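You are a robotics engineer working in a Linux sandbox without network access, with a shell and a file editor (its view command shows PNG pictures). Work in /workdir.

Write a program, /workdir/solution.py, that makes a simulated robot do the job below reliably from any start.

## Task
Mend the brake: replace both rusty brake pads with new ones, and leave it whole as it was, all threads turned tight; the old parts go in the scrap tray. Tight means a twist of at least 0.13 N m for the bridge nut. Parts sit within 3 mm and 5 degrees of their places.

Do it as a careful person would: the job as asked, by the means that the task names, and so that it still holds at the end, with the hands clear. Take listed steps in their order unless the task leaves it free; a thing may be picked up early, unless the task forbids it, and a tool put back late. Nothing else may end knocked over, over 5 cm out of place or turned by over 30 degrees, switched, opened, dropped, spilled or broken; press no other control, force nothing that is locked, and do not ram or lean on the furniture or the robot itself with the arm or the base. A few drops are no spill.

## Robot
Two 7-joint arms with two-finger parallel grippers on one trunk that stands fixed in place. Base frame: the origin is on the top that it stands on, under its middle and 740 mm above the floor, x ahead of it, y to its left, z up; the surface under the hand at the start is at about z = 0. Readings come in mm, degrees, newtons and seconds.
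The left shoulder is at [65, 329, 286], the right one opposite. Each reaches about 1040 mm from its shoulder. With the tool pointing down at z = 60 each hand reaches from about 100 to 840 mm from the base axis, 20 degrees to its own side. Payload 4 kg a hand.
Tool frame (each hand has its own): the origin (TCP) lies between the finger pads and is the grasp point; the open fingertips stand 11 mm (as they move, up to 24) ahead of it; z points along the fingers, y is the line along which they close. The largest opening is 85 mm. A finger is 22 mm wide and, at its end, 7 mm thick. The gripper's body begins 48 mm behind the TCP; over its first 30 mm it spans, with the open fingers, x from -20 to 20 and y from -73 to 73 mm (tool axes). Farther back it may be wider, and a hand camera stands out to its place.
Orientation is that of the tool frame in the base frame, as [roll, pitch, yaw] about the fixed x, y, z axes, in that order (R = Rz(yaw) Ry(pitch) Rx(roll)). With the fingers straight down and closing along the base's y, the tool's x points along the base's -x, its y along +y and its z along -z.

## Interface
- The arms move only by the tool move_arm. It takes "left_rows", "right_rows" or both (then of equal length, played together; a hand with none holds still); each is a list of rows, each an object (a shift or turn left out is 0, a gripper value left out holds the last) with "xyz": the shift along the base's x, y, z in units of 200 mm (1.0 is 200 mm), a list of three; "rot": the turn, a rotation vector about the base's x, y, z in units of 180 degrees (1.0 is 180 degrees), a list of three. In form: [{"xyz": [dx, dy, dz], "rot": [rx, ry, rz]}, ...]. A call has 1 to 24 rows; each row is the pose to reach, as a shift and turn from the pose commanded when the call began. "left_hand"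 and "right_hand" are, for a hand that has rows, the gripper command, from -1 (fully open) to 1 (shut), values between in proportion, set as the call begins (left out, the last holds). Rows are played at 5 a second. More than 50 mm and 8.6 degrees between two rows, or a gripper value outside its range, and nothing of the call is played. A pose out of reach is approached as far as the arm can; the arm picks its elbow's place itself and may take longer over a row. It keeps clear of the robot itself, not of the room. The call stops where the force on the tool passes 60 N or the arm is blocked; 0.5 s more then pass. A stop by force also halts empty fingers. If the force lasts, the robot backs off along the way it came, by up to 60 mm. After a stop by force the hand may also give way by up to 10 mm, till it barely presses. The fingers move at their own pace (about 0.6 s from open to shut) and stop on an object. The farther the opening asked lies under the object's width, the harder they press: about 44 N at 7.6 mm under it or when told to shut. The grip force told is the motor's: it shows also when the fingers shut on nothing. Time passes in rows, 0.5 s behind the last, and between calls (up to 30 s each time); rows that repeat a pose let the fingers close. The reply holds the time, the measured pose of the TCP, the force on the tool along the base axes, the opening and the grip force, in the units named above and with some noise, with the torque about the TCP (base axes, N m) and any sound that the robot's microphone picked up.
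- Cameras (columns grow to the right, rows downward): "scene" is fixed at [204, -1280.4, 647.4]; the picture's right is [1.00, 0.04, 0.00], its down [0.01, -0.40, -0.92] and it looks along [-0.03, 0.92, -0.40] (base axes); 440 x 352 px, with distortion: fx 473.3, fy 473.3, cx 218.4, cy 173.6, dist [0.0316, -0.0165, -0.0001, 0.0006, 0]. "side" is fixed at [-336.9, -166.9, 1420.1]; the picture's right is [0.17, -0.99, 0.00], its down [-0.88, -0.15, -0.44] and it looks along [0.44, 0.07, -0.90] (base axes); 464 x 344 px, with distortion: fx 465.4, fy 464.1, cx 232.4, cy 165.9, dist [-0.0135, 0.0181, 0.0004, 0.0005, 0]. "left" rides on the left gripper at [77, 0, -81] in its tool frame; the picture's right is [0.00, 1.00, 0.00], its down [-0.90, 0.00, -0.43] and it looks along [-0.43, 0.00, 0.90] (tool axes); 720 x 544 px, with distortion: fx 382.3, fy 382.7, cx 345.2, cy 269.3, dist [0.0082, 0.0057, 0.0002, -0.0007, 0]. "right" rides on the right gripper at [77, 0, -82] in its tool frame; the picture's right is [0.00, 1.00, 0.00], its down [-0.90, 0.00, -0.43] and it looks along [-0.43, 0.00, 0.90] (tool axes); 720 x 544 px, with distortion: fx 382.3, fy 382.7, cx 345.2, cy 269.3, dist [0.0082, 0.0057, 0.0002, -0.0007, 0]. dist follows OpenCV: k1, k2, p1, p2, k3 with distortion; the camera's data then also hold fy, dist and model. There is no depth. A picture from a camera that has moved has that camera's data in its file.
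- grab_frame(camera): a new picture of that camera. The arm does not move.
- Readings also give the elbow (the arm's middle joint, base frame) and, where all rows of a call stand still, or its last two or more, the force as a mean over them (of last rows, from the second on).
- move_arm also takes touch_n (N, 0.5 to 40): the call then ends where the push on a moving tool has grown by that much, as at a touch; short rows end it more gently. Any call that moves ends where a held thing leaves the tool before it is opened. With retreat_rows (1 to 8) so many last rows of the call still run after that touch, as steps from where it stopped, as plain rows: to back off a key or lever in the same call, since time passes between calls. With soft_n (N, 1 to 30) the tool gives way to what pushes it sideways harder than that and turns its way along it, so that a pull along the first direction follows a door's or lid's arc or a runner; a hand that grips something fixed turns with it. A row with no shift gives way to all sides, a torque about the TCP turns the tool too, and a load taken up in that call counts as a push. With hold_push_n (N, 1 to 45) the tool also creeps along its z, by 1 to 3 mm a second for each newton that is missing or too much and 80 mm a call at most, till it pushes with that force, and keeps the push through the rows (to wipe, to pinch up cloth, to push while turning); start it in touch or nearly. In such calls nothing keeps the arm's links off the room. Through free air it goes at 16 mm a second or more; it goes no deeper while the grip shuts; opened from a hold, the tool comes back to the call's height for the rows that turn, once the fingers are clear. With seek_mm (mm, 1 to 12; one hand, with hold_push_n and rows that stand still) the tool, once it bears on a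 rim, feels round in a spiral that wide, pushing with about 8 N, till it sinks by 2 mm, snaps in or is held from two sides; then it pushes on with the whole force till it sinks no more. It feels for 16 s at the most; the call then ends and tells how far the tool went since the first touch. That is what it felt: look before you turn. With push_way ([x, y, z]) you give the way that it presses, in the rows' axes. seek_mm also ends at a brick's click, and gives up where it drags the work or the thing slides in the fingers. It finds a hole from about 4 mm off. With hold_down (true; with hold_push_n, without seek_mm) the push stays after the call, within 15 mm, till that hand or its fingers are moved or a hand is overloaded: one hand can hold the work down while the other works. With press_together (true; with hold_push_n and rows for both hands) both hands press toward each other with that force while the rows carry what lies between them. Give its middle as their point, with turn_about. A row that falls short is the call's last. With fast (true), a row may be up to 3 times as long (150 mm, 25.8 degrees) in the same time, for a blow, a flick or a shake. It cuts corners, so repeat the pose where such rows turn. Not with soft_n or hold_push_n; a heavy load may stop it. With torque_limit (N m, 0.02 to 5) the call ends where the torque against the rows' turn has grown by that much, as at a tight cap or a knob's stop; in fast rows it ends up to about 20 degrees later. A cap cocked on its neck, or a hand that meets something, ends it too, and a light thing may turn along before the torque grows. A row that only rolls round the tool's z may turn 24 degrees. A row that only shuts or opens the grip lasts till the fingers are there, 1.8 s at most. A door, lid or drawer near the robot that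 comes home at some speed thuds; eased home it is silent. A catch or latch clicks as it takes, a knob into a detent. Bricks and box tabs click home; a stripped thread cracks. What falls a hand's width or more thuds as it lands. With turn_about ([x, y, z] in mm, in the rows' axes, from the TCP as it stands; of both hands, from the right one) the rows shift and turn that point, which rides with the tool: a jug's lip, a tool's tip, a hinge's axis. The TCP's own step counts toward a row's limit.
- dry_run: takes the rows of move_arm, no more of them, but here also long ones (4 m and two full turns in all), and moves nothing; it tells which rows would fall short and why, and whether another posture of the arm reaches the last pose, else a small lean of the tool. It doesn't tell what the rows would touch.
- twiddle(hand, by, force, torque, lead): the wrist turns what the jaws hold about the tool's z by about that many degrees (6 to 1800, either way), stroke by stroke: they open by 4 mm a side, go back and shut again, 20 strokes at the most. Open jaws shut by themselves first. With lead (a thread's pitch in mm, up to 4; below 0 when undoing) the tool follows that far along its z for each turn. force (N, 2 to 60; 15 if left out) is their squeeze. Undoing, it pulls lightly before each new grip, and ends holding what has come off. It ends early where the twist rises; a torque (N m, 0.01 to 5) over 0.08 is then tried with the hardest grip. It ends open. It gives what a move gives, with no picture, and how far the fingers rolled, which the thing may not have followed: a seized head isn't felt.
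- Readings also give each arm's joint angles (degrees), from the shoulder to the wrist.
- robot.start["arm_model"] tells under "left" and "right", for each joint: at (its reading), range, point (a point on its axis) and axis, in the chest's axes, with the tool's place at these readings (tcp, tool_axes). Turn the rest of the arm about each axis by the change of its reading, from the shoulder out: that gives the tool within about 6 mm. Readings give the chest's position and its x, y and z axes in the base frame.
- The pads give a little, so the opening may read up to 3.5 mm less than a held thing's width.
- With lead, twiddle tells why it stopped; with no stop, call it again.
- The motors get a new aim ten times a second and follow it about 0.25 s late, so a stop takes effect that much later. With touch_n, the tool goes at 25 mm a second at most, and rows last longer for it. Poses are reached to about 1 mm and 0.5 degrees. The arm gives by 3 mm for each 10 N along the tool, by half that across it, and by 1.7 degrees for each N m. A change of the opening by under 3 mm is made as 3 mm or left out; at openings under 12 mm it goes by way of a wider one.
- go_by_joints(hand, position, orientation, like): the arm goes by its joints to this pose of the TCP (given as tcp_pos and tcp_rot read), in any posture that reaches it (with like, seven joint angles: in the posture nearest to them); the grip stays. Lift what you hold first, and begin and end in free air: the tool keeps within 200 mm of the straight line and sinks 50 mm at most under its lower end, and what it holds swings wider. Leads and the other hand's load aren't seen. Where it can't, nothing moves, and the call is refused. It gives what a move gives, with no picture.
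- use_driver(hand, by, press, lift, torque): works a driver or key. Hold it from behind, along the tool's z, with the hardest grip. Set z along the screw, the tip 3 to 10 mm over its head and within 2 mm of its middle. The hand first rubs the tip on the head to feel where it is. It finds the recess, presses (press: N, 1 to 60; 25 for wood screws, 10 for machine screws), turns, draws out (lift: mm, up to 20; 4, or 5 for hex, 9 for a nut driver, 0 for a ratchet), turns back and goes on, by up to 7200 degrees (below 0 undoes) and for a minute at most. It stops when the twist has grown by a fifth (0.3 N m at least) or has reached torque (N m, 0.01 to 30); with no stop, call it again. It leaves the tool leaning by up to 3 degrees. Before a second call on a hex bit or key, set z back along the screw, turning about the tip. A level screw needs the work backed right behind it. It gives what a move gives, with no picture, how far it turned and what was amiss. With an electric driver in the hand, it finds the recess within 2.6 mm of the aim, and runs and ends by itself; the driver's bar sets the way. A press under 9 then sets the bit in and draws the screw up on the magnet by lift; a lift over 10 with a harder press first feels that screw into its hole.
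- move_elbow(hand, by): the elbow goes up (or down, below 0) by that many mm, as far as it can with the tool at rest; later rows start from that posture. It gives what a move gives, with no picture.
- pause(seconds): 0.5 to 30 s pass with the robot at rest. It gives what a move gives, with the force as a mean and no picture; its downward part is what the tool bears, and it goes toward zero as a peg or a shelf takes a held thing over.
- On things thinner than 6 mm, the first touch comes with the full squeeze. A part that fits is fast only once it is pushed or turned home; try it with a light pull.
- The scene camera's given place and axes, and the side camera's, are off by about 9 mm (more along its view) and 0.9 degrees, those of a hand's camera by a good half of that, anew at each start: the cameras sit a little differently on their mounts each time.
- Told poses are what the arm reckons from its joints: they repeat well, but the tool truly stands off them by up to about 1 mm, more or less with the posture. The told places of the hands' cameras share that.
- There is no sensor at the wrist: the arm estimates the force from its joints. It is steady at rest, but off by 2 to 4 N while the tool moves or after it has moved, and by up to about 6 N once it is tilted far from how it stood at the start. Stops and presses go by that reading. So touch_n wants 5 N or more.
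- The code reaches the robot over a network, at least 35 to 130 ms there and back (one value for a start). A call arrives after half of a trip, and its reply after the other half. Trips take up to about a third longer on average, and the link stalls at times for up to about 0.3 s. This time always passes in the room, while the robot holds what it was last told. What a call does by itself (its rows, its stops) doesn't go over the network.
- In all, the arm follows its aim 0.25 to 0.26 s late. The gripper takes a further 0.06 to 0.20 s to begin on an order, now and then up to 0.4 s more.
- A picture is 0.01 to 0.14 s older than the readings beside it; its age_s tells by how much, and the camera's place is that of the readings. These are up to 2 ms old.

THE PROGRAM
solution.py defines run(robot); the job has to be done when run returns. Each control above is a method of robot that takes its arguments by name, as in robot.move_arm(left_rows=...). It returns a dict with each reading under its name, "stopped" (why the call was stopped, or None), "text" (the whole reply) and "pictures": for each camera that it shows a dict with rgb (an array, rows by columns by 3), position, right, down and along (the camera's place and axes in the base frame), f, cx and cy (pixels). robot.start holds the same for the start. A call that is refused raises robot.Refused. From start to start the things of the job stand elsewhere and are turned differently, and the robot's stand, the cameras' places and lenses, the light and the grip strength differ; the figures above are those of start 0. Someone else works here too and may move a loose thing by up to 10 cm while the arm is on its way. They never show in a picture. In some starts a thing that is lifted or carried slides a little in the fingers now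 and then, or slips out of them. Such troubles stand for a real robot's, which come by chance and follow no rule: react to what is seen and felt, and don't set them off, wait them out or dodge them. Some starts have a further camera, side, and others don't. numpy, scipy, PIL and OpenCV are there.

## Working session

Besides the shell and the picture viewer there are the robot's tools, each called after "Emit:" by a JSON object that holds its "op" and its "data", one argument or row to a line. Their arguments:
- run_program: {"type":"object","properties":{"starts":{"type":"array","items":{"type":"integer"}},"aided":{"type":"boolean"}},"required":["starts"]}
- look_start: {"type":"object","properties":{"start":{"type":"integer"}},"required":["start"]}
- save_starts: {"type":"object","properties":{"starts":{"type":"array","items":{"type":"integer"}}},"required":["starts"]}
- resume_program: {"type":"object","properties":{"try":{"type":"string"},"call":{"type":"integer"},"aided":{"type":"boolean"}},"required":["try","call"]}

Start 0 reads:
t: 0.0
left_tcp_pos: [394.4, 373.8, 418.3]
left_tcp_rot: [-180.0, 0.1, 180.0]
left_force: [0.0, 0.0, 0.0]
left_wrist_torque: [0.0, -0.01, 0.0]
left_gripper_width: 85.1
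left_gripper_force: 0.0
left_joint angles: [103.3, -25.2, 77.6, 84.5, 25.1, 100.2, 157.7]
left_elbow: [110.1, 497.2, 669.0]
right_tcp_pos: [375.4, -20.8, 399.4]
right_tcp_rot: [180.0, 0.0, 179.9]
right_force: [0.0, 0.2, -0.2]
right_wrist_torque: [-0.03, 0.0, 0.07]
right_gripper_width: 85.1
right_gripper_force: 0.2
right_joint angles: [44.6, 17.8, 0.6, 68.1, -0.2, 94.1, 135.9]
right_elbow: [154.9, -243.1, 685.9]
chest position: [-0.1, -0.1, 285.7]
chest axes: [[1.0, -0.0004, 0.0], [0.0004, 1.0, 0.0], [0.0, 0.0, 1.0]]
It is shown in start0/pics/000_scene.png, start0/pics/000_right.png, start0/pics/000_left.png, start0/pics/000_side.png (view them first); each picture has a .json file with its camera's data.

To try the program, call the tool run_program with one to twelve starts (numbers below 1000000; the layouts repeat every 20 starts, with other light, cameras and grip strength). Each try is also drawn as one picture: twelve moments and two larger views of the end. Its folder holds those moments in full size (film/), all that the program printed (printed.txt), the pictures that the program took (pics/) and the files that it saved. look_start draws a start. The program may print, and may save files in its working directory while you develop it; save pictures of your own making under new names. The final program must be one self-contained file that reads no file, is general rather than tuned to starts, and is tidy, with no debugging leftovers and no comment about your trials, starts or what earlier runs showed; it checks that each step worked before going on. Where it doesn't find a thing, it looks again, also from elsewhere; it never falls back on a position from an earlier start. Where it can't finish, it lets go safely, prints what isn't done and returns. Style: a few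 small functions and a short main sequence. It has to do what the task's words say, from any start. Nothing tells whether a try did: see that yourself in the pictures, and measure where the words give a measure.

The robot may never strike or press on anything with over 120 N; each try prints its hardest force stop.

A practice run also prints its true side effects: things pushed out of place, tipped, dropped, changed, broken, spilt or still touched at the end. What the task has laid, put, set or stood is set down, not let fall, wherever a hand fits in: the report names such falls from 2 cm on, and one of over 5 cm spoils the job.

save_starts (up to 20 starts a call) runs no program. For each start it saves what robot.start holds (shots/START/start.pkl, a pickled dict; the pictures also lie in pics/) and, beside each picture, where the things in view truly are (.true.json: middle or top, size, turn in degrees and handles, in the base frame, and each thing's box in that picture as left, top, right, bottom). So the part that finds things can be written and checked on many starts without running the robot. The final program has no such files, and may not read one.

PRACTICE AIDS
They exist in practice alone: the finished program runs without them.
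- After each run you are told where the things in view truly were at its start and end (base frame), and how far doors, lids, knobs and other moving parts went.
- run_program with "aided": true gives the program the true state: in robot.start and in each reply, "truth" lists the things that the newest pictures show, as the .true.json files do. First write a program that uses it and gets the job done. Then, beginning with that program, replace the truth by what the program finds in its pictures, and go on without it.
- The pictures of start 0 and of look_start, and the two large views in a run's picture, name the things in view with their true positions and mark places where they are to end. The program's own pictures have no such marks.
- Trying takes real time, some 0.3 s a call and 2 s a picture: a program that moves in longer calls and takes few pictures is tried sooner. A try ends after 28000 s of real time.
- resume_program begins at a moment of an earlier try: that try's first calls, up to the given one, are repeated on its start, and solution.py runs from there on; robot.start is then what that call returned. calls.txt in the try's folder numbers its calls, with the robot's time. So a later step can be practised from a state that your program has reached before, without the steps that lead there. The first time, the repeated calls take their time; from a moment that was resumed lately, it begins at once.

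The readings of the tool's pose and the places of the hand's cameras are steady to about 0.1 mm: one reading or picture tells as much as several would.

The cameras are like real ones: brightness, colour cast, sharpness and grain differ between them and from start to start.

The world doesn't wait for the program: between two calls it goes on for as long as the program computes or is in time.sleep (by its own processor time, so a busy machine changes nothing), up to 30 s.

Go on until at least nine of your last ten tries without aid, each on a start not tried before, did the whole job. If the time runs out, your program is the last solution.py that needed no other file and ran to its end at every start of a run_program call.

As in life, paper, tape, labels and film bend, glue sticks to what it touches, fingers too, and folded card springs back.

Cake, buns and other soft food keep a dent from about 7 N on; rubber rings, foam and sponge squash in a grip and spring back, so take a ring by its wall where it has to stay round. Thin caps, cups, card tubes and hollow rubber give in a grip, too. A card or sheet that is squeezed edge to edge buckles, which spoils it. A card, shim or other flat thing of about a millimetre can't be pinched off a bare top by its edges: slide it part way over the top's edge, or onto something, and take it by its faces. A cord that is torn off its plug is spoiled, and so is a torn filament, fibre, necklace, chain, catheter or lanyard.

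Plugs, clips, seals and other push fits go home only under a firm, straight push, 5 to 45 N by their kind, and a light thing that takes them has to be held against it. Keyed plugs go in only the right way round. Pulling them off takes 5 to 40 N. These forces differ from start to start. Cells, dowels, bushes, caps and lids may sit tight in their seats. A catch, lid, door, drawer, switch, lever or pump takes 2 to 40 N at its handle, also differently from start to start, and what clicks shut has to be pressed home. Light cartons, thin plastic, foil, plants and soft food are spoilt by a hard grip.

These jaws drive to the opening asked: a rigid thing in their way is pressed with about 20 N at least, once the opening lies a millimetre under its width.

```bash
cd /workdir; ls -laR . | head -50; cat start0/pics/*.json; nproc; free -g; python3 -V; pip list 2>/dev/null
```

```text
.:
total 16
drwxr-xr-x  4 agent agent 4096 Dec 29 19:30 .
drwxr-xr-x 22 root  root  4096 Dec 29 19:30 ..
drwxr-xr-x  2 agent agent 4096 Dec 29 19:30 pics
drwxr-xr-x  3 agent agent 4096 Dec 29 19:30 start0

./pics:
total 8
drwxr-xr-x 2 agent agent 4096 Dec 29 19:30 .
drwxr-xr-x 4 agent agent 4096 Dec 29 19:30 ..

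./start0:
total 12
drwxr-xr-x 3 agent agent 4096 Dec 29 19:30 .
drwxr-xr-x 4 agent agent 4096 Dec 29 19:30 ..
drwxr-xr-x 2 agent agent 4096 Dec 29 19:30 pics

./start0/pics:
total 1520
drwxr-xr-x 2 agent agent   4096 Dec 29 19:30 .
drwxr-xr-x 3 agent agent   4096 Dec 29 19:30 ..
-rw-r--r-- 1 agent agent    271 Jan  1  1970 000_left.json
-rw-r--r-- 1 agent agent 465609 Jan  1  1970 000_left.png
-rw-r--r-- 1 agent agent    271 Jan  1  1970 000_right.json
-rw-r--r-- 1 agent agent 541572 Jan  1  1970 000_right.png
-rw-r--r-- 1 agent agent    273 Jan  1  1970 000_scene.json
-rw-r--r-- 1 agent agent 243896 Jan  1  1970 000_scene.png
-rw-r--r-- 1 agent agent    276 Jan  1  1970 000_side.json
-rw-r--r-- 1 agent agent 270579 Jan  1  1970 000_side.png
{"position": [318.1, 373.7, 499.4], "right": [-0.0005, 1.0, 0.0013], "down": [0.9016, -0.0001, 0.4327], "along": [0.4327, 0.0014, -0.9016], "f": 382.3, "cx": 345.2, "cy": 269.3, "fy": 382.7, "dist": [0.0082, 0.0057, 0.0002, -0.0007, 0], "model": "radial", "age_s": 0.037}{"position": [299.0, -20.7, 481.3], "right": [0.0015, 1.0, 0.0005], "down": [0.9029, -0.0016, 0.4299], "along": [0.4299, -0.0002, -0.9029], "f": 382.3, "cx": 345.2, "cy": 269.3, "fy": 382.7, "dist": [0.0082, 0.0057, 0.0002, -0.0007, 0], "model": "radial", "age_s": 0.034}{"position": [204.0, -1280.4, 647.4], "right": [0.9994, 0.0359, 0.0], "down": [0.0143, -0.3968, -0.9178], "along": [-0.033, 0.9172, -0.397], "f": 473.3, "cx": 218.4, "cy": 173.6, "fy": 473.3, "dist": [0.0316, -0.0165, -0.0001, 0.0006, 0], "model": "radial", "age_s": 0.023}{"position": [-336.9, -166.9, 1420.1], "right": [0.1684, -0.9857, 0.0], "down": [-0.8833, -0.1509, -0.4438], "along": [0.4374, 0.0747, -0.8961], "f": 465.4, "cx": 232.4, "cy": 165.9, "fy": 464.1, "dist": [-0.0135, 0.0181, 0.0004, 0.0005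, 0], "model": "radial", "age_s": 0.038}2
               total        used        free      shared  buff/cache   available
Mem:               3           0           3           0           0           3
Swap:              0           0           0
Python 3.13.15
```

View /workdir/start0/pics/000_scene.png

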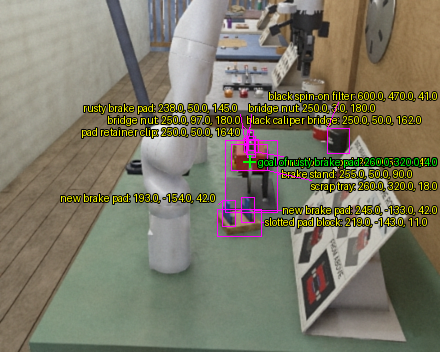

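View /workdir/start0/pics/000_right.png

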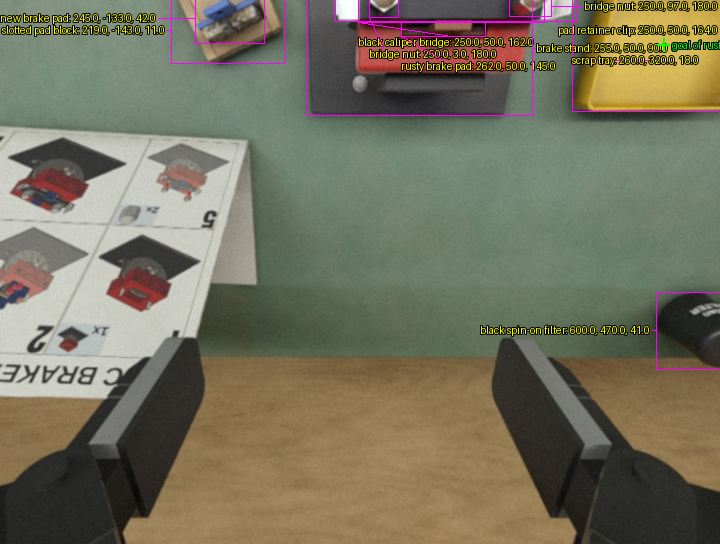

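View /workdir/start0/pics/000_left.png

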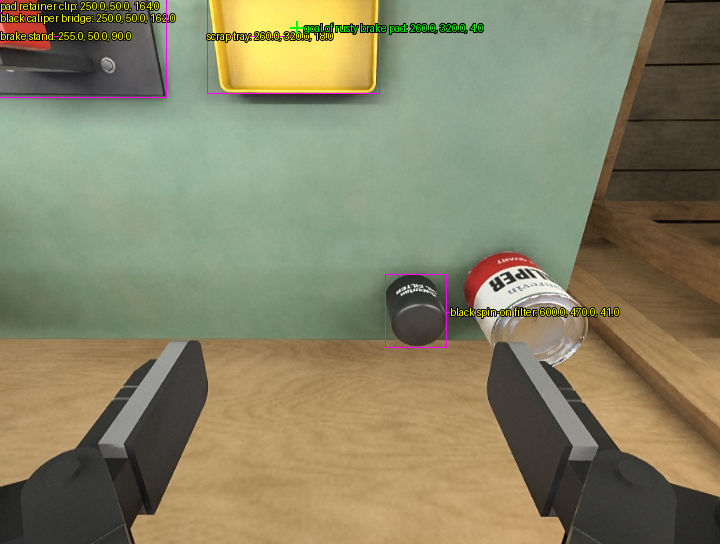

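View /workdir/start0/pics/000_side.png

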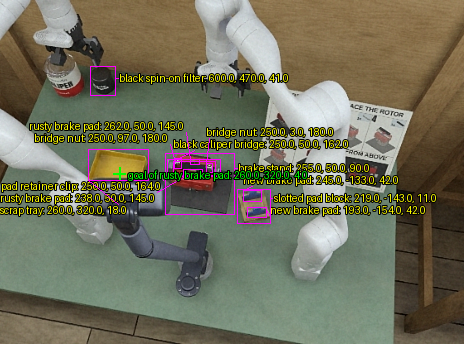

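Emit:
{"op": "save_starts", "data": {
  "starts": [0,1,2,3,4,5,6,7,8,9,10,11,12,13,14,15,16,17,18,19]
}}

```text
shots/0: start.pkl, pics/000_scene.true.json, pics/000_right.true.json, pics/000_left.true.json, pics/000_side.true.json
shots/1: start.pkl, pics/000_scene.true.json, pics/000_right.true.json, pics/000_left.true.json, pics/000_side.true.json
shots/2: start.pkl, pics/000_scene.true.json, pics/000_right.true.json, pics/000_left.true.json, pics/000_side.true.json
shots/3: start.pkl, pics/000_scene.true.json, pics/000_right.true.json, pics/000_left.true.json, pics/000_side.true.json
shots/4: start.pkl, pics/000_scene.true.json, pics/000_right.true.json, pics/000_left.true.json, pics/000_side.true.json
shots/5: start.pkl, pics/000_scene.true.json, pics/000_right.true.json, pics/000_left.true.json, pics/000_side.true.json
shots/6: start.pkl, pics/000_scene.true.json, pics/000_right.true.json, pics/000_left.true.json, pics/000_side.true.json
shots/7: start.pkl, pics/000_scene.true.json, pics/000_right.true.json, pics/000_left.true.json, pics/000_side.true.json
shots/8: start.pkl, pics/000_scene.true.json, pics/000_right.true.json, pics/000_left.true.json, pics/000_side.true.json
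shots/9: start.pkl, pics/000_scene.true.json, pics/000_right.true.json, pics/000_left.true.json, pics/000_side.true.json
shots/10: start.pkl, pics/000_scene.true.json, pics/000_right.true.json, pics/000_left.true.json, pics/000_side.true.json
shots/11: start.pkl, pics/000_scene.true.json, pics/000_right.true.json, pics/000_left.true.json, pics/000_side.true.json
shots/12: start.pkl, pics/000_scene.true.json, pics/000_right.true.json, pics/000_left.true.json, pics/000_side.true.json
shots/13: start.pkl, pics/000_scene.true.json, pics/000_right.true.json, pics/000_left.true.json, pics/000_side.true.json
shots/14: start.pkl, pics/000_scene.true.json, pics/000_right.true.json, pics/000_left.true.json, pics/000_side.true.json
shots/15: start.pkl, pics/000_scene.true.json, pics/000_right.true.json, pics/000_left.true.json, pics/000_side.true.json
shots/16: start.pkl, pics/000_scene.true.json, pics/000_right.true.json, pics/000_left.true.json, pics/000_side.true.json
shots/17: start.pkl, pics/000_scene.true.json, pics/000_right.true.json, pics/000_left.true.json, pics/000_side.true.json
shots/18: start.pkl, pics/000_scene.true.json, pics/000_right.true.json, pics/000_left.true.json, pics/000_side.true.json
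shots/19: start.pkl, pics/000_scene.true.json, pics/000_right.true.json, pics/000_left.true.json, pics/000_side.true.json
```

```bash
cd /workdir; ls -R shots/0 shots/1; cat shots/0/pics/000_side.true.json; echo; python3 -c "
import pickle
s=pickle.load(open('shots/0/start.pkl','rb'))
for k,v in s.items():
    if k=='pictures':
        for c,p in v.items(): print(c,{a:(b.shape if hasattr(b,'shape') and a=='rgb' else b) for a,b in p.items()})
    else: print(k,repr(v))
"
```

```text
shots/0:
pics
start.pkl

shots/0/pics:
000_left.json
000_left.png
000_left.true.json
000_right.json
000_right.png
000_right.true.json
000_scene.json
000_scene.png
000_scene.true.json
000_side.json
000_side.png
000_side.true.json

shots/1:
pics
start.pkl

shots/1/pics:
000_left.json
000_left.png
000_left.true.json
000_right.json
000_right.png
000_right.true.json
000_scene.json
000_scene.png
000_scene.true.json
000_side.json
000_side.png
000_side.true.json
{"time_s": 0.0, "things": [{"name": "new brake pad", "centre": [193.0, -154.0, 42.0], "size": [60.0, 14.0, 68.0], "yaw": -68.0, "tilt": 0, "foot_top_z": [8.0, 76.0], "box": [247, 207, 266, 217]}, {"name": "new brake pad", "centre": [245.0, -133.0, 42.0], "size": [60.0, 14.0, 68.0], "yaw": -68.0, "tilt": 0, "foot_top_z": [8.0, 76.0], "box": [243, 190, 261, 201]}, {"name": "pad retainer clip", "centre": [250.0, 50.0, 164.0], "size": [156.0, 20.0, 20.0], "yaw": -90.0, "tilt": 0, "foot_top_z": [154.0, 174.0], "box": [167, 159, 220, 176]}, {"name": "black caliper bridge", "centre": [250.0, 50.0, 162.0], "size": [124.0, 22.0, 12.0], "yaw": -90.0, "tilt": 0, "foot_top_z": [156.0, 168.0], "box": [173, 161, 215, 175]}, {"name": "bridge nut", "centre": [250.0, 97.0, 180.0], "size": [17.0, 20.0, 24.0], "yaw": -90.0, "tilt": 0, "foot_top_z": [168.0, 192.0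], "box": [174, 158, 181, 168]}, {"name": "bridge nut", "centre": [250.0, 3.0, 180.0], "size": [17.0, 20.0, 24.0], "yaw": -90.0, "tilt": 0, "foot_top_z": [168.0, 192.0], "box": [206, 163, 212, 172]}, {"name": "rusty brake pad", "centre": [238.0, 50.0, 145.0], "size": [60.0, 14.0, 68.0], "yaw": -90.0, "tilt": 0, "foot_top_z": [111.0, 179.0], "box": [183, 169, 202, 177]}, {"name": "rusty brake pad", "centre": [262.0, 50.0, 145.0], "size": [60.0, 14.0, 68.0], "yaw": 90.0, "tilt": 0, "foot_top_z": [111.0, 179.0], "box": [190, 159, 199, 164]}, {"name": "scrap", "top": [260.0, 320.0, 4.0], "size": [164.0, 124.0], "yaw": -90.0}, {"name": "brake stand", "centre": [255.0, 50.0, 90.0], "size": [220.0, 150.0, 180.0], "yaw": -90.0, "tilt": 0, "foot_top_z": [0.0, 180.0], "box": [165, 153, 234, 214]}, {"name": "scrap tray", "centre": [260.0, 320.0, 18.0], "size": [170.0, 130.0, 35.0], "yaw": -90.0, "tilt": 0, "foot_top_z": [0.0, 35.0], "box": [88, 149, 148, 180]}, {"name": "slotted pad block", "centre": [219.0, -143.0, 11.0], "size": [84.0, 96.0, 22.0], "yaw": -68.0, "tilt": 0, "foot_top_z": [0.0, 22.0], "box": [237, 189, 270, 223]}, {"name": "black spin-on filter", "centre": [600.0, 470.0, 41.0], "size": [76.0, 76.0, 82.0], "yaw": -90.0, "tilt": 0, "foot_top_z": [0.0, 82.0], "box": [90, 66, 115, 95]}]}
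stopped None
text 't: 0.0\nleft_tcp_pos: [394.4, 373.8, 418.3]\nleft_tcp_rot: [-180.0, 0.1, 180.0]\nleft_force: [0.0, 0.0, 0.0]\nleft_wrist_torque: [0.0, -0.01, 0.0]\nleft_gripper_width: 85.1\nleft_gripper_force: 0.0\nleft_joint angles: [103.3, -25.2, 77.6, 84.5, 25.1, 100.2, 157.7]\nleft_elbow: [110.1, 497.2, 669.0]\nright_tcp_pos: [375.4, -20.8, 399.4]\nright_tcp_rot: [180.0, 0.0, 179.9]\nright_force: [0.0, 0.2, -0.2]\nright_wrist_torque: [-0.03, 0.0, 0.07]\nright_gripper_width: 85.1\nright_gripper_force: 0.2\nright_joint angles: [44.6, 17.8, 0.6, 68.1, -0.2, 94.1, 135.9]\nright_elbow: [154.9, -243.1, 685.9]\nchest position: [-0.1, -0.1, 285.7]\nchest axes: [[1.0, -0.0004, 0.0], [0.0004, 1.0, 0.0], [0.0, 0.0, 1.0]]'
t 0.0
left_tcp_pos [394.4, 373.8, 418.3]
left_tcp_rot [-180.0, 0.1, 180.0]
left_force [0.0, 0.0, 0.0]
left_wrist_torque [0.0, -0.01, 0.0]
left_gripper_width 85.1
left_gripper_force 0.0
left_joint angles [103.3, -25.2, 77.6, 84.5, 25.1, 100.2, 157.7]
left_elbow [110.1, 497.2, 669.0]
right_tcp_pos [375.4, -20.8, 399.4]
right_tcp_rot [180.0, 0.0, 179.9]
right_force [0.0, 0.2, -0.2]
right_wrist_torque [-0.03, 0.0, 0.07]
right_gripper_width 85.1
right_gripper_force 0.2
right_joint angles [44.6, 17.8, 0.6, 68.1, -0.2, 94.1, 135.9]
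right_elbow [154.9, -243.1, 685.9]
chest position [-0.1, -0.1, 285.7]
chest axes [[1.0, -0.0004, 0.0], [0.0004, 1.0, 0.0], [0.0, 0.0, 1.0]]
scene {'position': array([  204. , -1280.4,   647.4]), 'right': array([0.9994, 0.0359, 0.    ]), 'down': array([ 0.0143, -0.3968, -0.9178]), 'along': array([-0.033 ,  0.9172, -0.397 ]), 'f': 473.3, 'cx': 218.4, 'cy': 173.6, 'fy': 473.3, 'dist': array([ 0.0316, -0.0165, -0.0001,  0.0006,  0.    ]), 'model': 'radial', 'age_s': 0.023, 'rgb': (352, 440, 3)}
right {'position': array([299. , -20.7, 481.3]), 'right': array([1.5e-03, 1.0e+00, 5.0e-04]), 'down': array([ 0.9029, -0.0016,  0.4299]), 'along': array([ 4.299e-01, -2.000e-04, -9.029e-01]), 'f': 382.3, 'cx': 345.2, 'cy': 269.3, 'fy': 382.7, 'dist': array([ 0.0082,  0.0057,  0.0002, -0.0007,  0.    ]), 'model': 'radial', 'age_s': 0.034, 'rgb': (544, 720, 3)}
left {'position': array([318.1, 373.7, 499.4]), 'right': array([-5.0e-04,  1.0e+00,  1.3e-03]), 'down': array([ 9.016e-01, -1.000e-04,  4.327e-01]), 'along': array([ 0.4327,  0.0014, -0.9016]), 'f': 382.3, 'cx': 345.2, 'cy': 269.3, 'fy': 382.7, 'dist': array([ 0.0082,  0.0057,  0.0002, -0.0007,  0.    ]), 'model': 'radial', 'age_s': 0.037, 'rgb': (544, 720, 3)}
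side {'position': array([-336.9, -166.9, 1420.1]), 'right': array([ 0.1684, -0.9857,  0.    ]), 'down': array([-0.8833, -0.1509, -0.4438]), 'along': array([ 0.4374,  0.0747, -0.8961]), 'f': 465.4, 'cx': 232.4, 'cy': 165.9, 'fy': 464.1, 'dist': array([-0.0135,  0.0181,  0.0004,  0.0005,  0.    ]), 'model': 'radial', 'age_s': 0.038, 'rgb': (344, 464, 3)}
arm_model {'left': {'at': [103.3, -25.23, 77.57, 84.49, 25.09, 100.15, 157.7], 'range': [[-175.0, 175.0], [-126.0, 126.0], [-175.0, 175.0], [2.0, 145.0], [-175.0, 175.0], [-117.0, 117.0], [-175.0, 175.0]], 'point': [[60.0, 330.0, -128.3], [65.2, 328.8, 0.0], [92.1, 414.6, 190.3], [110.1, 496.7, 383.3], [297.3, 413.9, 423.1], [393.7, 374.3, 442.0], [394.0, 374.1, 274.5]], 'axis': [[0.0, 0.0, -1.0], [0.9732, -0.2301, 0.0], [0.0981, 0.4149, 0.9046], [0.4127, 0.8101, -0.4163], [0.9108, -0.3725, 0.1781], [0.3784, 0.9257, 0.0009], [0.0022, 0.0001, -1.0]], 'slides': [False, False, False, False, False, False, False], 'tcp': [394.3, 374.2, 132.5], 'tool_axes': [[-1.0, -0.0011, -0.0022], [-0.0011, 1.0, 0.0001], [0.0022, 0.0001, -1.0]]}, 'right': {'at': [44.64, 17.81, 0.59, 68.1, -0.19, 94.14, 135.85], 'range': [[-175.0, 175.0], [-126.0, 126.0], [-175.0, 175.0], [2.0, 145.0], [-175.0, 175.0], [-117.0, 117.0], [-175.0, 175.0]], 'point': [[60.0, -330.0, -128.3], [63.8, -333.8, 0.0], [114.0, -293.2, 200.3], [155.4, -243.4, 400.6], [300.3, -94.1, 415.5], [376.0, -20.5, 423.0], [375.8, -20.4, 255.6]], 'axis': [[0.0, 0.0, 1.0], [-0.7026, 0.7115, 0.0], [-0.2176, -0.2149, -0.9521], [-0.6956, 0.7184, -0.0031], [-0.7164, -0.694, -0.0713], [-0.6958, 0.7182, 0.0002], [0.0008, 0.0005, 1.0]], 'slides': [False, False, False, False, False, False, False], 'tcp': [375.7, -20.5, 113.5], 'tool_axes': [[-1.0, 0.0009, 0.0008], [0.0009, 1.0, -0.0005], [-0.0008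, -0.0005, -1.0]]}}
```

```bash
cd /workdir; python3 -c "
import pickle,json,glob
for i in range(20):
    s=pickle.load(open(f'shots/{i}/start.pkl','rb'))
    th={}
    for f in glob.glob(f'shots/{i}/pics/*.true.json'):
        for t in json.load(open(f))['things']:
            th[(t['name'],tuple(t.get('centre',t.get('top'))))]=t
    print('==',i,list(s['pictures']),s['left_tcp_pos'],s['right_tcp_pos'],s['chest position'],s['right_tcp_rot'])
    for k in sorted(th):
        t=th[k]
        if k[0] in('scrap',):continue
        print('   ',k,t['size'],t['yaw'])
" | head -330
```

```text
== 0 ['scene', 'right', 'left', 'side'] [394.4, 373.8, 418.3] [375.4, -20.8, 399.4] [-0.1, -0.1, 285.7] [180.0, 0.0, 179.9]
    ('black caliper bridge', (250.0, 50.0, 162.0)) [124.0, 22.0, 12.0] -90.0
    ('black spin-on filter', (600.0, 470.0, 41.0)) [76.0, 76.0, 82.0] -90.0
    ('brake stand', (255.0, 50.0, 90.0)) [220.0, 150.0, 180.0] -90.0
    ('bridge nut', (250.0, 3.0, 180.0)) [17.0, 20.0, 24.0] -90.0
    ('bridge nut', (250.0, 97.0, 180.0)) [17.0, 20.0, 24.0] -90.0
    ('new brake pad', (193.0, -154.0, 42.0)) [60.0, 14.0, 68.0] -68.0
    ('new brake pad', (245.0, -133.0, 42.0)) [60.0, 14.0, 68.0] -68.0
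    ('pad retainer clip', (250.0, 50.0, 164.0)) [156.0, 20.0, 20.0] -90.0
    ('rusty brake pad', (238.0, 50.0, 145.0)) [60.0, 14.0, 68.0] -90.0
    ('rusty brake pad', (262.0, 50.0, 145.0)) [60.0, 14.0, 68.0] 90.0
    ('scrap tray', (260.0, 320.0, 18.0)) [170.0, 130.0, 35.0] -90.0
    ('slotted pad block', (219.0, -143.0, 11.0)) [84.0, 96.0, 22.0] -68.0
== 1 ['scene', 'right', 'left', 'side'] [453.8, -74.4, 398.4] [334.4, -482.8, 388.6] [0.0, 0.0, 285.8] [-179.9, 0.1, -180.0]
    ('black caliper bridge', (150.0, -100.0, 162.0)) [124.0, 22.0, 12.0] -90.0
    ('brake leaflet', (463.0, -495.0, 133.0)) [420.0, 193.0, 265.0] -89.0
    ('brake stand', (155.0, -100.0, 90.0)) [220.0, 150.0, 180.0] -90.0
    ('bridge nut', (150.0, -147.0, 180.0)) [17.0, 20.0, 24.0] -90.0
    ('bridge nut', (150.0, -53.0, 180.0)) [17.0, 20.0, 24.0] -90.0
    ('new brake pad', (228.0, -332.0, 42.0)) [60.0, 14.0, 68.0] -112.0
    ('new brake pad', (280.0, -353.0, 42.0)) [60.0, 14.0, 68.0] -112.0
    ('pad retainer clip', (150.0, -100.0, 164.0)) [156.0, 20.0, 20.0] -90.0
    ('rusty brake pad', (138.0, -100.0, 145.0)) [60.0, 14.0, 68.0] -90.0
    ('rusty brake pad', (162.0, -100.0, 145.0)) [60.0, 14.0, 68.0] 90.0
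    ('slotted pad block', (254.0, -343.0, 11.0)) [84.0, 96.0, 22.0] -112.0
== 2 ['scene', 'right', 'left', 'side'] [403.1, 364.7, 384.3] [375.7, 22.6, 319.6] [-0.1, -0.1, 285.8] [180.0, 0.0, -180.0]
    ('black caliper bridge', (250.0, 100.0, 162.0)) [124.0, 22.0, 12.0] -90.0
    ('black spin-on filter', (600.0, 520.0, 41.0)) [76.0, 76.0, 82.0] -90.0
    ('brake leaflet', (526.0, -142.0, 133.0)) [420.0, 193.0, 265.0] -83.0
    ('brake stand', (255.0, 100.0, 90.0)) [220.0, 150.0, 180.0] -90.0
    ('bridge nut', (250.0, 53.0, 180.0)) [17.0, 20.0, 24.0] -90.0
    ('bridge nut', (250.0, 147.0, 180.0)) [17.0, 20.0, 24.0] -90.0
    ('new brake pad', (194.0, -163.0, 42.0)) [60.0, 14.0, 68.0] -84.0
    ('new brake pad', (250.0, -157.0, 42.0)) [60.0, 14.0, 68.0] -84.0
    ('pad retainer clip', (250.0, 100.0, 164.0)) [156.0, 20.0, 20.0] -90.0
    ('rusty brake pad', (238.0, 100.0, 145.0)) [60.0, 14.0, 68.0] -90.0
    ('rusty brake pad', (262.0, 100.0, 145.0)) [60.0, 14.0, 68.0] 90.0
    ('scrap tray', (260.0, 370.0, 18.0)) [170.0, 130.0, 35.0] -90.0
    ('slotted pad block', (222.0, -160.0, 11.0)) [84.0, 96.0, 22.0] -84.0
== 3 ['scene', 'right', 'left', 'side'] [389.0, 245.2, 368.1] [373.5, -35.4, 318.8] [0.1, -0.1, 285.8] [179.9, -0.1, 180.0]
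    ('black caliper bridge', (200.0, 50.0, 162.0)) [124.0, 22.0, 12.0] -90.0
    ('black spin-on filter', (550.0, 470.0, 41.0)) [76.0, 76.0, 82.0] -90.0
    ('brake leaflet', (481.0, -252.0, 133.0)) [420.0, 193.0, 265.0] -90.0
    ('brake stand', (205.0, 50.0, 90.0)) [220.0, 150.0, 180.0] -90.0
    ('bridge nut', (200.0, 3.0, 180.0)) [17.0, 20.0, 24.0] -90.0
    ('bridge nut', (200.0, 97.0, 180.0)) [17.0, 20.0, 24.0] -90.0
    ('new brake pad', (182.0, -244.0, 42.0)) [60.0, 14.0, 68.0] -103.0
    ('new brake pad', (237.0, -256.0, 42.0)) [60.0, 14.0, 68.0] -103.0
    ('pad retainer clip', (200.0, 50.0, 164.0)) [156.0, 20.0, 20.0] -90.0
    ('rusty brake pad', (188.0, 50.0, 145.0)) [60.0, 14.0, 68.0] -90.0
    ('rusty brake pad', (212.0, 50.0, 145.0)) [60.0, 14.0, 68.0] 90.0
    ('scrap tray', (210.0, 320.0, 18.0)) [170.0, 130.0, 35.0] -90.0
    ('slotted pad block', (210.0, -250.0, 11.0)) [84.0, 96.0, 22.0] -103.0
== 4 ['scene', 'right', 'left', 'side'] [376.2, 9.3, 443.3] [348.6, -299.5, 376.7] [0.1, -0.1, 285.8] [-179.9, 0.0, -179.9]
    ('black caliper bridge', (318.0, -106.0, 162.0)) [124.0, 22.0, 12.0] -45.0
    ('brake stand', (322.0, -102.0, 90.0)) [220.0, 150.0, 180.0] -45.0
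    ('bridge nut', (285.0, -73.0, 180.0)) [17.0, 20.0, 24.0] -45.0
    ('bridge nut', (351.0, -139.0, 180.0)) [17.0, 20.0, 24.0] -45.0
    ('new brake pad', (381.0, -343.0, 42.0)) [60.0, 14.0, 68.0] -69.0
    ('new brake pad', (433.0, -323.0, 42.0)) [60.0, 14.0, 68.0] -69.0
    ('pad retainer clip', (318.0, -106.0, 164.0)) [156.0, 20.0, 20.0] -45.0
    ('rusty brake pad', (310.0, -114.0, 145.0)) [60.0, 14.0, 68.0] -45.0
    ('rusty brake pad', (326.0, -98.0, 145.0)) [60.0, 14.0, 68.0] 135.0
    ('slotted pad block', (407.0, -333.0, 11.0)) [84.0, 96.0, 22.0] -69.0
== 5 ['scene', 'right', 'left', 'side'] [303.5, 222.1, 443.2] [366.5, -83.7, 421.5] [0.0, 0.2, 285.7] [180.0, 0.0, -180.0]
    ('black caliper bridge', (250.0, 50.0, 162.0)) [124.0, 22.0, 12.0] -90.0
    ('brake stand', (255.0, 50.0, 90.0)) [220.0, 150.0, 180.0] -90.0
    ('bridge nut', (250.0, 3.0, 180.0)) [17.0, 20.0, 24.0] -90.0
    ('bridge nut', (250.0, 97.0, 180.0)) [17.0, 20.0, 24.0] -90.0
    ('new brake pad', (294.0, -207.0, 42.0)) [60.0, 14.0, 68.0] -67.0
    ('new brake pad', (346.0, -185.0, 42.0)) [60.0, 14.0, 68.0] -67.0
    ('pad retainer clip', (250.0, 50.0, 164.0)) [156.0, 20.0, 20.0] -90.0
    ('rusty brake pad', (238.0, 50.0, 145.0)) [60.0, 14.0, 68.0] -90.0
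    ('rusty brake pad', (262.0, 50.0, 145.0)) [60.0, 14.0, 68.0] 90.0
    ('scrap tray', (260.0, 320.0, 18.0)) [170.0, 130.0, 35.0] -90.0
    ('slotted pad block', (320.0, -196.0, 11.0)) [84.0, 96.0, 22.0] -67.0
== 6 ['scene', 'right', 'left', 'side'] [452.9, 79.0, 386.7] [333.3, -174.5, 422.8] [-0.0, 0.0, 286.0] [180.0, 0.0, -180.0]
    ('black caliper bridge', (200.0, -50.0, 162.0)) [124.0, 22.0, 12.0] -90.0
    ('brake leaflet', (414.0, -434.0, 133.0)) [420.0, 193.0, 265.0] -96.0
    ('brake stand', (205.0, -50.0, 90.0)) [220.0, 150.0, 180.0] -90.0
    ('bridge nut', (200.0, -97.0, 180.0)) [17.0, 20.0, 24.0] -90.0
    ('bridge nut', (200.0, -3.0, 180.0)) [17.0, 20.0, 24.0] -90.0
    ('new brake pad', (49.0, -226.0, 42.0)) [60.0, 14.0, 68.0] -84.0
    ('new brake pad', (105.0, -220.0, 42.0)) [60.0, 14.0, 68.0] -84.0
    ('pad retainer clip', (200.0, -50.0, 164.0)) [156.0, 20.0, 20.0] -90.0
    ('rusty brake pad', (188.0, -50.0, 145.0)) [60.0, 14.0, 68.0] -90.0
    ('rusty brake pad', (212.0, -50.0, 145.0)) [60.0, 14.0, 68.0] 90.0
== 7 ['scene', 'right', 'left', 'side'] [411.5, 355.1, 398.8] [375.5, -26.0, 410.6] [-0.2, 0.0, 285.8] [-180.0, 0.0, 179.9]
    ('black caliper bridge', (200.0, 50.0, 162.0)) [124.0, 22.0, 12.0] -90.0
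    ('black spin-on filter', (550.0, 470.0, 41.0)) [76.0, 76.0, 82.0] -90.0
    ('brake stand', (205.0, 50.0, 90.0)) [220.0, 150.0, 180.0] -90.0
    ('bridge nut', (200.0, 3.0, 180.0)) [17.0, 20.0, 24.0] -90.0
    ('bridge nut', (200.0, 97.0, 180.0)) [17.0, 20.0, 24.0] -90.0
    ('caliper paint can', (530.0, 600.0, 63.0)) [108.0, 108.0, 125.0] -90.0
    ('new brake pad', (110.0, -171.0, 42.0)) [60.0, 14.0, 68.0] -103.0
    ('new brake pad', (164.0, -184.0, 42.0)) [60.0, 14.0, 68.0] -103.0
    ('pad retainer clip', (200.0, 50.0, 164.0)) [156.0, 20.0, 20.0] -90.0
    ('rusty brake pad', (188.0, 50.0, 145.0)) [60.0, 14.0, 68.0] -90.0
    ('rusty brake pad', (212.0, 50.0, 145.0)) [60.0, 14.0, 68.0] 90.0
    ('scrap tray', (210.0, 320.0, 18.0)) [170.0, 130.0, 35.0] -90.0
== 8 ['scene', 'right', 'left', 'side'] [381.8, 386.7, 425.8] [376.3, 10.4, 348.5] [-0.0, 0.0, 285.8] [-180.0, 0.0, 179.9]
    ('black caliper bridge', (250.0, 100.0, 162.0)) [124.0, 22.0, 12.0] -90.0
    ('brake leaflet', (524.0, -146.0, 133.0)) [420.0, 193.0, 265.0] -81.0
    ('brake stand', (255.0, 100.0, 90.0)) [220.0, 150.0, 180.0] -90.0
    ('bridge nut', (250.0, 53.0, 180.0)) [17.0, 20.0, 24.0] -90.0
    ('bridge nut', (250.0, 147.0, 180.0)) [17.0, 20.0, 24.0] -90.0
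    ('new brake pad', (183.0, -148.0, 42.0)) [60.0, 14.0, 68.0] -60.0
    ('new brake pad', (231.0, -120.0, 42.0)) [60.0, 14.0, 68.0] -60.0
    ('pad retainer clip', (250.0, 100.0, 164.0)) [156.0, 20.0, 20.0] -90.0
    ('rusty brake pad', (238.0, 100.0, 145.0)) [60.0, 14.0, 68.0] -90.0
    ('rusty brake pad', (262.0, 100.0, 145.0)) [60.0, 14.0, 68.0] 90.0
    ('scrap tray', (260.0, 370.0, 18.0)) [170.0, 130.0, 35.0] -90.0
    ('slotted pad block', (207.0, -134.0, 11.0)) [84.0, 96.0, 22.0] -60.0
== 9 ['scene', 'right', 'left', 'side'] [375.9, 1.6, 449.3] [286.5, -242.7, 442.1] [-0.0, 0.1, 285.7] [-180.0, 0.0, -180.0]
    ('black caliper bridge', (318.0, -106.0, 162.0)) [124.0, 22.0, 12.0] -45.0
    ('brake stand', (322.0, -102.0, 90.0)) [220.0, 150.0, 180.0] -45.0
    ('bridge nut', (285.0, -73.0, 180.0)) [17.0, 20.0, 24.0] -45.0
    ('bridge nut', (351.0, -139.0, 180.0)) [17.0, 20.0, 24.0] -45.0
    ('new brake pad', (432.0, -297.0, 42.0)) [60.0, 14.0, 68.0] -61.0
    ('new brake pad', (481.0, -270.0, 42.0)) [60.0, 14.0, 68.0] -61.0
    ('pad retainer clip', (318.0, -106.0, 164.0)) [156.0, 20.0, 20.0] -45.0
    ('rusty brake pad', (310.0, -114.0, 145.0)) [60.0, 14.0, 68.0] -45.0
    ('rusty brake pad', (326.0, -98.0, 145.0)) [60.0, 14.0, 68.0] 135.0
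== 10 ['scene', 'right', 'left', 'side'] [357.4, 290.5, 375.5] [458.2, -33.6, 372.5] [-0.1, 0.1, 285.7] [179.9, 0.1, 179.9]
    ('black caliper bridge', (350.0, 100.0, 162.0)) [124.0, 22.0, 12.0] -90.0
    ('brake leaflet', (551.0, -243.0, 133.0)) [420.0, 193.0, 265.0] -88.0
    ('brake stand', (355.0, 100.0, 90.0)) [220.0, 150.0, 180.0] -90.0
    ('bridge nut', (350.0, 53.0, 180.0)) [17.0, 20.0, 24.0] -90.0
    ('bridge nut', (350.0, 147.0, 180.0)) [17.0, 20.0, 24.0] -90.0
    ('new brake pad', (201.0, -160.0, 42.0)) [60.0, 14.0, 68.0] -74.0
    ('new brake pad', (255.0, -144.0, 42.0)) [60.0, 14.0, 68.0] -74.0
    ('pad retainer clip', (350.0, 100.0, 164.0)) [156.0, 20.0, 20.0] -90.0
    ('rusty brake pad', (338.0, 100.0, 145.0)) [60.0, 14.0, 68.0] -90.0
    ('rusty brake pad', (362.0, 100.0, 145.0)) [60.0, 14.0, 68.0] 90.0
    ('scrap tray', (360.0, 370.0, 18.0)) [170.0, 130.0, 35.0] -90.0
    ('slotted pad block', (228.0, -152.0, 11.0)) [84.0, 96.0, 22.0] -74.0
== 11 ['scene', 'right', 'left', 'side'] [458.9, -28.6, 403.8] [338.1, -311.8, 415.3] [-0.2, -0.0, 285.6] [180.0, 0.1, 179.9]
    ('black caliper bridge', (200.0, -100.0, 162.0)) [124.0, 22.0, 12.0] -90.0
    ('brake leaflet', (478.0, -418.0, 133.0)) [420.0, 193.0, 265.0] -89.0
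    ('brake stand', (205.0, -100.0, 90.0)) [220.0, 150.0, 180.0] -90.0
    ('bridge nut', (200.0, -147.0, 180.0)) [17.0, 20.0, 24.0] -90.0
    ('bridge nut', (200.0, -53.0, 180.0)) [17.0, 20.0, 24.0] -90.0
    ('new brake pad', (248.0, -293.0, 42.0)) [60.0, 14.0, 68.0] -92.0
    ('new brake pad', (304.0, -295.0, 42.0)) [60.0, 14.0, 68.0] -92.0
    ('pad retainer clip', (200.0, -100.0, 164.0)) [156.0, 20.0, 20.0] -90.0
    ('rusty brake pad', (188.0, -100.0, 145.0)) [60.0, 14.0, 68.0] -90.0
    ('rusty brake pad', (212.0, -100.0, 145.0)) [60.0, 14.0, 68.0] 90.0
    ('slotted pad block', (276.0, -294.0, 11.0)) [84.0, 96.0, 22.0] -92.0
== 12 ['scene', 'right', 'left', 'side'] [449.4, 96.5, 318.9] [460.0, -289.1, 346.5] [-0.1, 0.0, 285.7] [180.0, 0.0, 179.9]
    ('black caliper bridge', (200.0, -50.0, 162.0)) [124.0, 22.0, 12.0] -90.0
    ('black spin-on filter', (550.0, 370.0, 41.0)) [76.0, 76.0, 82.0] -90.0
    ('brake leaflet', (504.0, -451.0, 133.0)) [420.0, 193.0, 265.0] -90.0
    ('brake stand', (205.0, -50.0, 90.0)) [220.0, 150.0, 180.0] -90.0
    ('bridge nut', (200.0, -97.0, 180.0)) [17.0, 20.0, 24.0] -90.0
    ('bridge nut', (200.0, -3.0, 180.0)) [17.0, 20.0, 24.0] -90.0
    ('new brake pad', (270.0, -241.0, 42.0)) [60.0, 14.0, 68.0] -104.0
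    ('new brake pad', (325.0, -255.0, 42.0)) [60.0, 14.0, 68.0] -104.0
    ('pad retainer clip', (200.0, -50.0, 164.0)) [156.0, 20.0, 20.0] -90.0
    ('rusty brake pad', (188.0, -50.0, 145.0)) [60.0, 14.0, 68.0] -90.0
    ('rusty brake pad', (212.0, -50.0, 145.0)) [60.0, 14.0, 68.0] 90.0
    ('scrap tray', (210.0, 220.0, 18.0)) [170.0, 130.0, 35.0] -90.0
    ('slotted pad block', (298.0, -248.0, 11.0)) [84.0, 96.0, 22.0] -104.0
== 13 ['scene', 'right', 'left', 'side'] [456.5, -56.1, 399.4] [404.5, -498.7, 351.9] [-0.1, 0.0, 285.8] [180.0, 0.0, 179.9]
    ('black caliper bridge', (150.0, -100.0, 162.0)) [124.0, 22.0, 12.0] -90.0
    ('brake leaflet', (435.0, -503.0, 133.0)) [420.0, 193.0, 265.0] -85.0
    ('brake stand', (155.0, -100.0, 90.0)) [220.0, 150.0, 180.0] -90.0
    ('bridge nut', (150.0, -147.0, 180.0)) [17.0, 20.0, 24.0] -90.0
    ('bridge nut', (150.0, -53.0, 180.0)) [17.0, 20.0, 24.0] -90.0
    ('new brake pad', (180.0, -322.0, 42.0)) [60.0, 14.0, 68.0] -111.0
    ('new brake pad', (232.0, -343.0, 42.0)) [60.0, 14.0, 68.0] -111.0
    ('pad retainer clip', (150.0, -100.0, 164.0)) [156.0, 20.0, 20.0] -90.0
    ('rusty brake pad', (138.0, -100.0, 145.0)) [60.0, 14.0, 68.0] -90.0
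    ('rusty brake pad', (162.0, -100.0, 145.0)) [60.0, 14.0, 68.0] 90.0
    ('slotted pad block', (206.0, -333.0, 11.0)) [84.0, 96.0, 22.0] -111.0
== 14 ['scene', 'right', 'left', 'side'] [454.3, 366.8, 406.0] [374.8, -32.6, 441.2] [0.1, -0.1, 285.7] [179.9, 0.0, 179.9]
    ('black caliper bridge', (200.0, 50.0, 162.0)) [124.0, 22.0, 12.0] -90.0
    ('black spin-on filter', (550.0, 470.0, 41.0)) [76.0, 76.0, 82.0] -90.0
    ('brake leaflet', (489.0, -233.0, 133.0)) [420.0, 193.0, 265.0] -92.0
    ('brake stand', (205.0, 50.0, 90.0)) [220.0, 150.0, 180.0] -90.0
    ('bridge nut', (200.0, 3.0, 180.0)) [17.0, 20.0, 24.0] -90.0
    ('bridge nut', (200.0, 97.0, 180.0)) [17.0, 20.0, 24.0] -90.0
    ('caliper paint can', (530.0, 600.0, 63.0)) [108.0, 108.0, 125.0] -90.0
    ('new brake pad', (94.0, -185.0, 42.0)) [60.0, 14.0, 68.0] -52.0
    ('new brake pad', (138.0, -151.0, 42.0)) [60.0, 14.0, 68.0] -52.0
    ('pad retainer clip', (200.0, 50.0, 164.0)) [156.0, 20.0, 20.0] -90.0
    ('rusty brake pad', (188.0, 50.0, 145.0)) [60.0, 14.0, 68.0] -90.0
    ('rusty brake pad', (212.0, 50.0, 145.0)) [60.0, 14.0, 68.0] 90.0
== 15 ['scene', 'right', 'left', 'side'] [365.1, 88.9, 341.0] [327.6, -185.5, 400.7] [0.1, 0.1, 285.8] [180.0, 0.0, -179.9]
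    ('black caliper bridge', (200.0, -50.0, 162.0)) [124.0, 22.0, 12.0] -90.0
    ('brake leaflet', (442.0, -341.0, 133.0)) [420.0, 193.0, 265.0] -87.0
    ('brake stand', (205.0, -50.0, 90.0)) [220.0, 150.0, 180.0] -90.0
    ('bridge nut', (200.0, -97.0, 180.0)) [17.0, 20.0, 24.0] -90.0
    ('bridge nut', (200.0, -3.0, 180.0)) [17.0, 20.0, 24.0] -90.0
    ('new brake pad', (155.0, -284.0, 42.0)) [60.0, 14.0, 68.0] -88.0
    ('new brake pad', (211.0, -282.0, 42.0)) [60.0, 14.0, 68.0] -88.0
    ('pad retainer clip', (200.0, -50.0, 164.0)) [156.0, 20.0, 20.0] -90.0
    ('rusty brake pad', (188.0, -50.0, 145.0)) [60.0, 14.0, 68.0] -90.0
    ('rusty brake pad', (212.0, -50.0, 145.0)) [60.0, 14.0, 68.0] 90.0
    ('scrap tray', (210.0, 220.0, 18.0)) [170.0, 130.0, 35.0] -90.0
    ('slotted pad block', (183.0, -283.0, 11.0)) [84.0, 96.0, 22.0] -88.0
== 16 ['scene', 'right', 'left', 'side'] [373.0, 49.6, 448.7] [391.1, -243.9, 373.4] [-0.0, 0.2, 285.9] [179.9, 0.2, 179.8]
    ('black caliper bridge', (200.0, -50.0, 162.0)) [124.0, 22.0, 12.0] -90.0
    ('brake leaflet', (480.0, -409.0, 133.0)) [420.0, 193.0, 265.0] -92.0
    ('brake stand', (205.0, -50.0, 90.0)) [220.0, 150.0, 180.0] -90.0
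    ('bridge nut', (200.0, -97.0, 180.0)) [17.0, 20.0, 24.0] -90.0
    ('bridge nut', (200.0, -3.0, 180.0)) [17.0, 20.0, 24.0] -90.0
    ('new brake pad', (261.0, -297.0, 42.0)) [60.0, 14.0, 68.0] -105.0
    ('new brake pad', (316.0, -311.0, 42.0)) [60.0, 14.0, 68.0] -105.0
    ('pad retainer clip', (200.0, -50.0, 164.0)) [156.0, 20.0, 20.0] -90.0
    ('rusty brake pad', (188.0, -50.0, 145.0)) [60.0, 14.0, 68.0] -90.0
    ('rusty brake pad', (212.0, -50.0, 145.0)) [60.0, 14.0, 68.0] 90.0
    ('slotted pad block', (289.0, -304.0, 11.0)) [84.0, 96.0, 22.0] -105.0
== 17 ['scene', 'right', 'left', 'side'] [537.8, 79.0, 346.7] [467.4, -277.8, 358.9] [-0.0, 0.0, 285.9] [180.0, 0.0, 179.9]
    ('black caliper bridge', (200.0, -50.0, 162.0)) [124.0, 22.0, 12.0] -90.0
    ('black spin-on filter', (550.0, 370.0, 41.0)) [76.0, 76.0, 82.0] -90.0
    ('brake leaflet', (511.0, -357.0, 133.0)) [420.0, 193.0, 265.0] -89.0
    ('brake stand', (205.0, -50.0, 90.0)) [220.0, 150.0, 180.0] -90.0
    ('bridge nut', (200.0, -97.0, 180.0)) [17.0, 20.0, 24.0] -90.0
    ('bridge nut', (200.0, -3.0, 180.0)) [17.0, 20.0, 24.0] -90.0
    ('new brake pad', (240.0, -332.0, 42.0)) [60.0, 14.0, 68.0] -90.0
    ('new brake pad', (296.0, -333.0, 42.0)) [60.0, 14.0, 68.0] -90.0
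    ('pad retainer clip', (200.0, -50.0, 164.0)) [156.0, 20.0, 20.0] -90.0
    ('rusty brake pad', (188.0, -50.0, 145.0)) [60.0, 14.0, 68.0] -90.0
    ('rusty brake pad', (212.0, -50.0, 145.0)) [60.0, 14.0, 68.0] 90.0
    ('slotted pad block', (268.0, -332.0, 11.0)) [84.0, 96.0, 22.0] -90.0
== 18 ['scene', 'right', 'left', 'side'] [471.4, 413.4, 339.4] [373.5, -46.2, 319.3] [-0.2, -0.1, 285.9] [179.9, 0.0, -180.0]
    ('black caliper bridge', (200.0, 50.0, 162.0)) [124.0, 22.0, 12.0] -90.0
    ('black spin-on filter', (550.0, 470.0, 41.0)) [76.0, 76.0, 82.0] -90.0
    ('brake leaflet', (484.0, -292.0, 133.0)) [420.0, 193.0, 265.0] -90.0
    ('brake stand', (205.0, 50.0, 90.0)) [220.0, 150.0, 180.0] -90.0
    ('bridge nut', (200.0, 3.0, 180.0)) [17.0, 20.0, 24.0] -90.0
    ('bridge nut', (200.0, 97.0, 180.0)) [17.0, 20.0, 24.0] -90.0
    ('caliper paint can', (530.0, 600.0, 63.0)) [108.0, 108.0, 125.0] -90.0
    ('new brake pad', (107.0, -132.0, 42.0)) [60.0, 14.0, 68.0] -118.0
    ('new brake pad', (156.0, -158.0, 42.0)) [60.0, 14.0, 68.0] -118.0
    ('pad retainer clip', (200.0, 50.0, 164.0)) [156.0, 20.0, 20.0] -90.0
    ('rusty brake pad', (188.0, 50.0, 145.0)) [60.0, 14.0, 68.0] -90.0
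    ('rusty brake pad', (212.0, 50.0, 145.0)) [60.0, 14.0, 68.0] 90.0
    ('scrap tray', (210.0, 320.0, 18.0)) [170.0, 130.0, 35.0] -90.0
    ('slotted pad block', (132.0, -145.0, 11.0)) [84.0, 96.0, 22.0] -118.0
== 19 ['scene', 'right', 'left', 'side'] [543.2, 18.7, 340.8] [366.6, -278.1, 398.9] [-0.0, -0.1, 286.0] [-180.0, 0.1, -180.0]
    ('black caliper bridge', (318.0, -106.0, 162.0)) [124.0, 22.0, 12.0] -45.0
    ('brake leaflet', (701.0, -155.0, 133.0)) [420.0, 193.0, 265.0] -48.0
    ('brake stand', (322.0, -102.0, 90.0)) [220.0, 150.0, 180.0] -45.0
    ('bridge nut', (285.0, -73.0, 180.0)) [17.0, 20.0, 24.0] -45.0
    ('bridge nut', (351.0, -139.0, 180.0)) [17.0, 20.0, 24.0] -45.0
    ('new brake pad', (433.0, -299.0, 42.0)) [60.0, 14.0, 68.0] -14.0
    ('new brake pad', (447.0, -245.0, 42.0)) [60.0, 14.0, 68.0] -14.0
    ('pad retainer clip', (318.0, -106.0, 164.0)) [156.0, 20.0, 20.0] -45.0
    ('rusty brake pad', (310.0, -114.0, 145.0)) [60.0, 14.0, 68.0] -45.0
    ('rusty brake pad', (326.0, -98.0, 145.0)) [60.0, 14.0, 68.0] 135.0
    ('slotted pad block', (440.0, -272.0, 11.0)) [84.0, 96.0, 22.0] -14.0
```

```bash
cd /workdir; mkdir -p v; python3 -c "
import cv2,numpy as np
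ims=[cv2.resize(cv2.imread(f'shots/{i}/pics/000_side.png'),(464,344)) for i in [0,1,4,6,9,10,14,18,19]]
cv2.imwrite('v/a.png',np.vstack([np.hstack(ims[i*3:i*3+3]) for i in range(3)]))
ims=[cv2.resize(cv2.imread(f'shots/{i}/pics/000_scene.png'),(464,344)) for i in [0,1,4,6,9,10,14,18,19]]
cv2.imwrite('v/b.png',np.vstack([np.hstack(ims[i*3:i*3+3]) for i in range(3)]))
"
```

```text
(no output)
```

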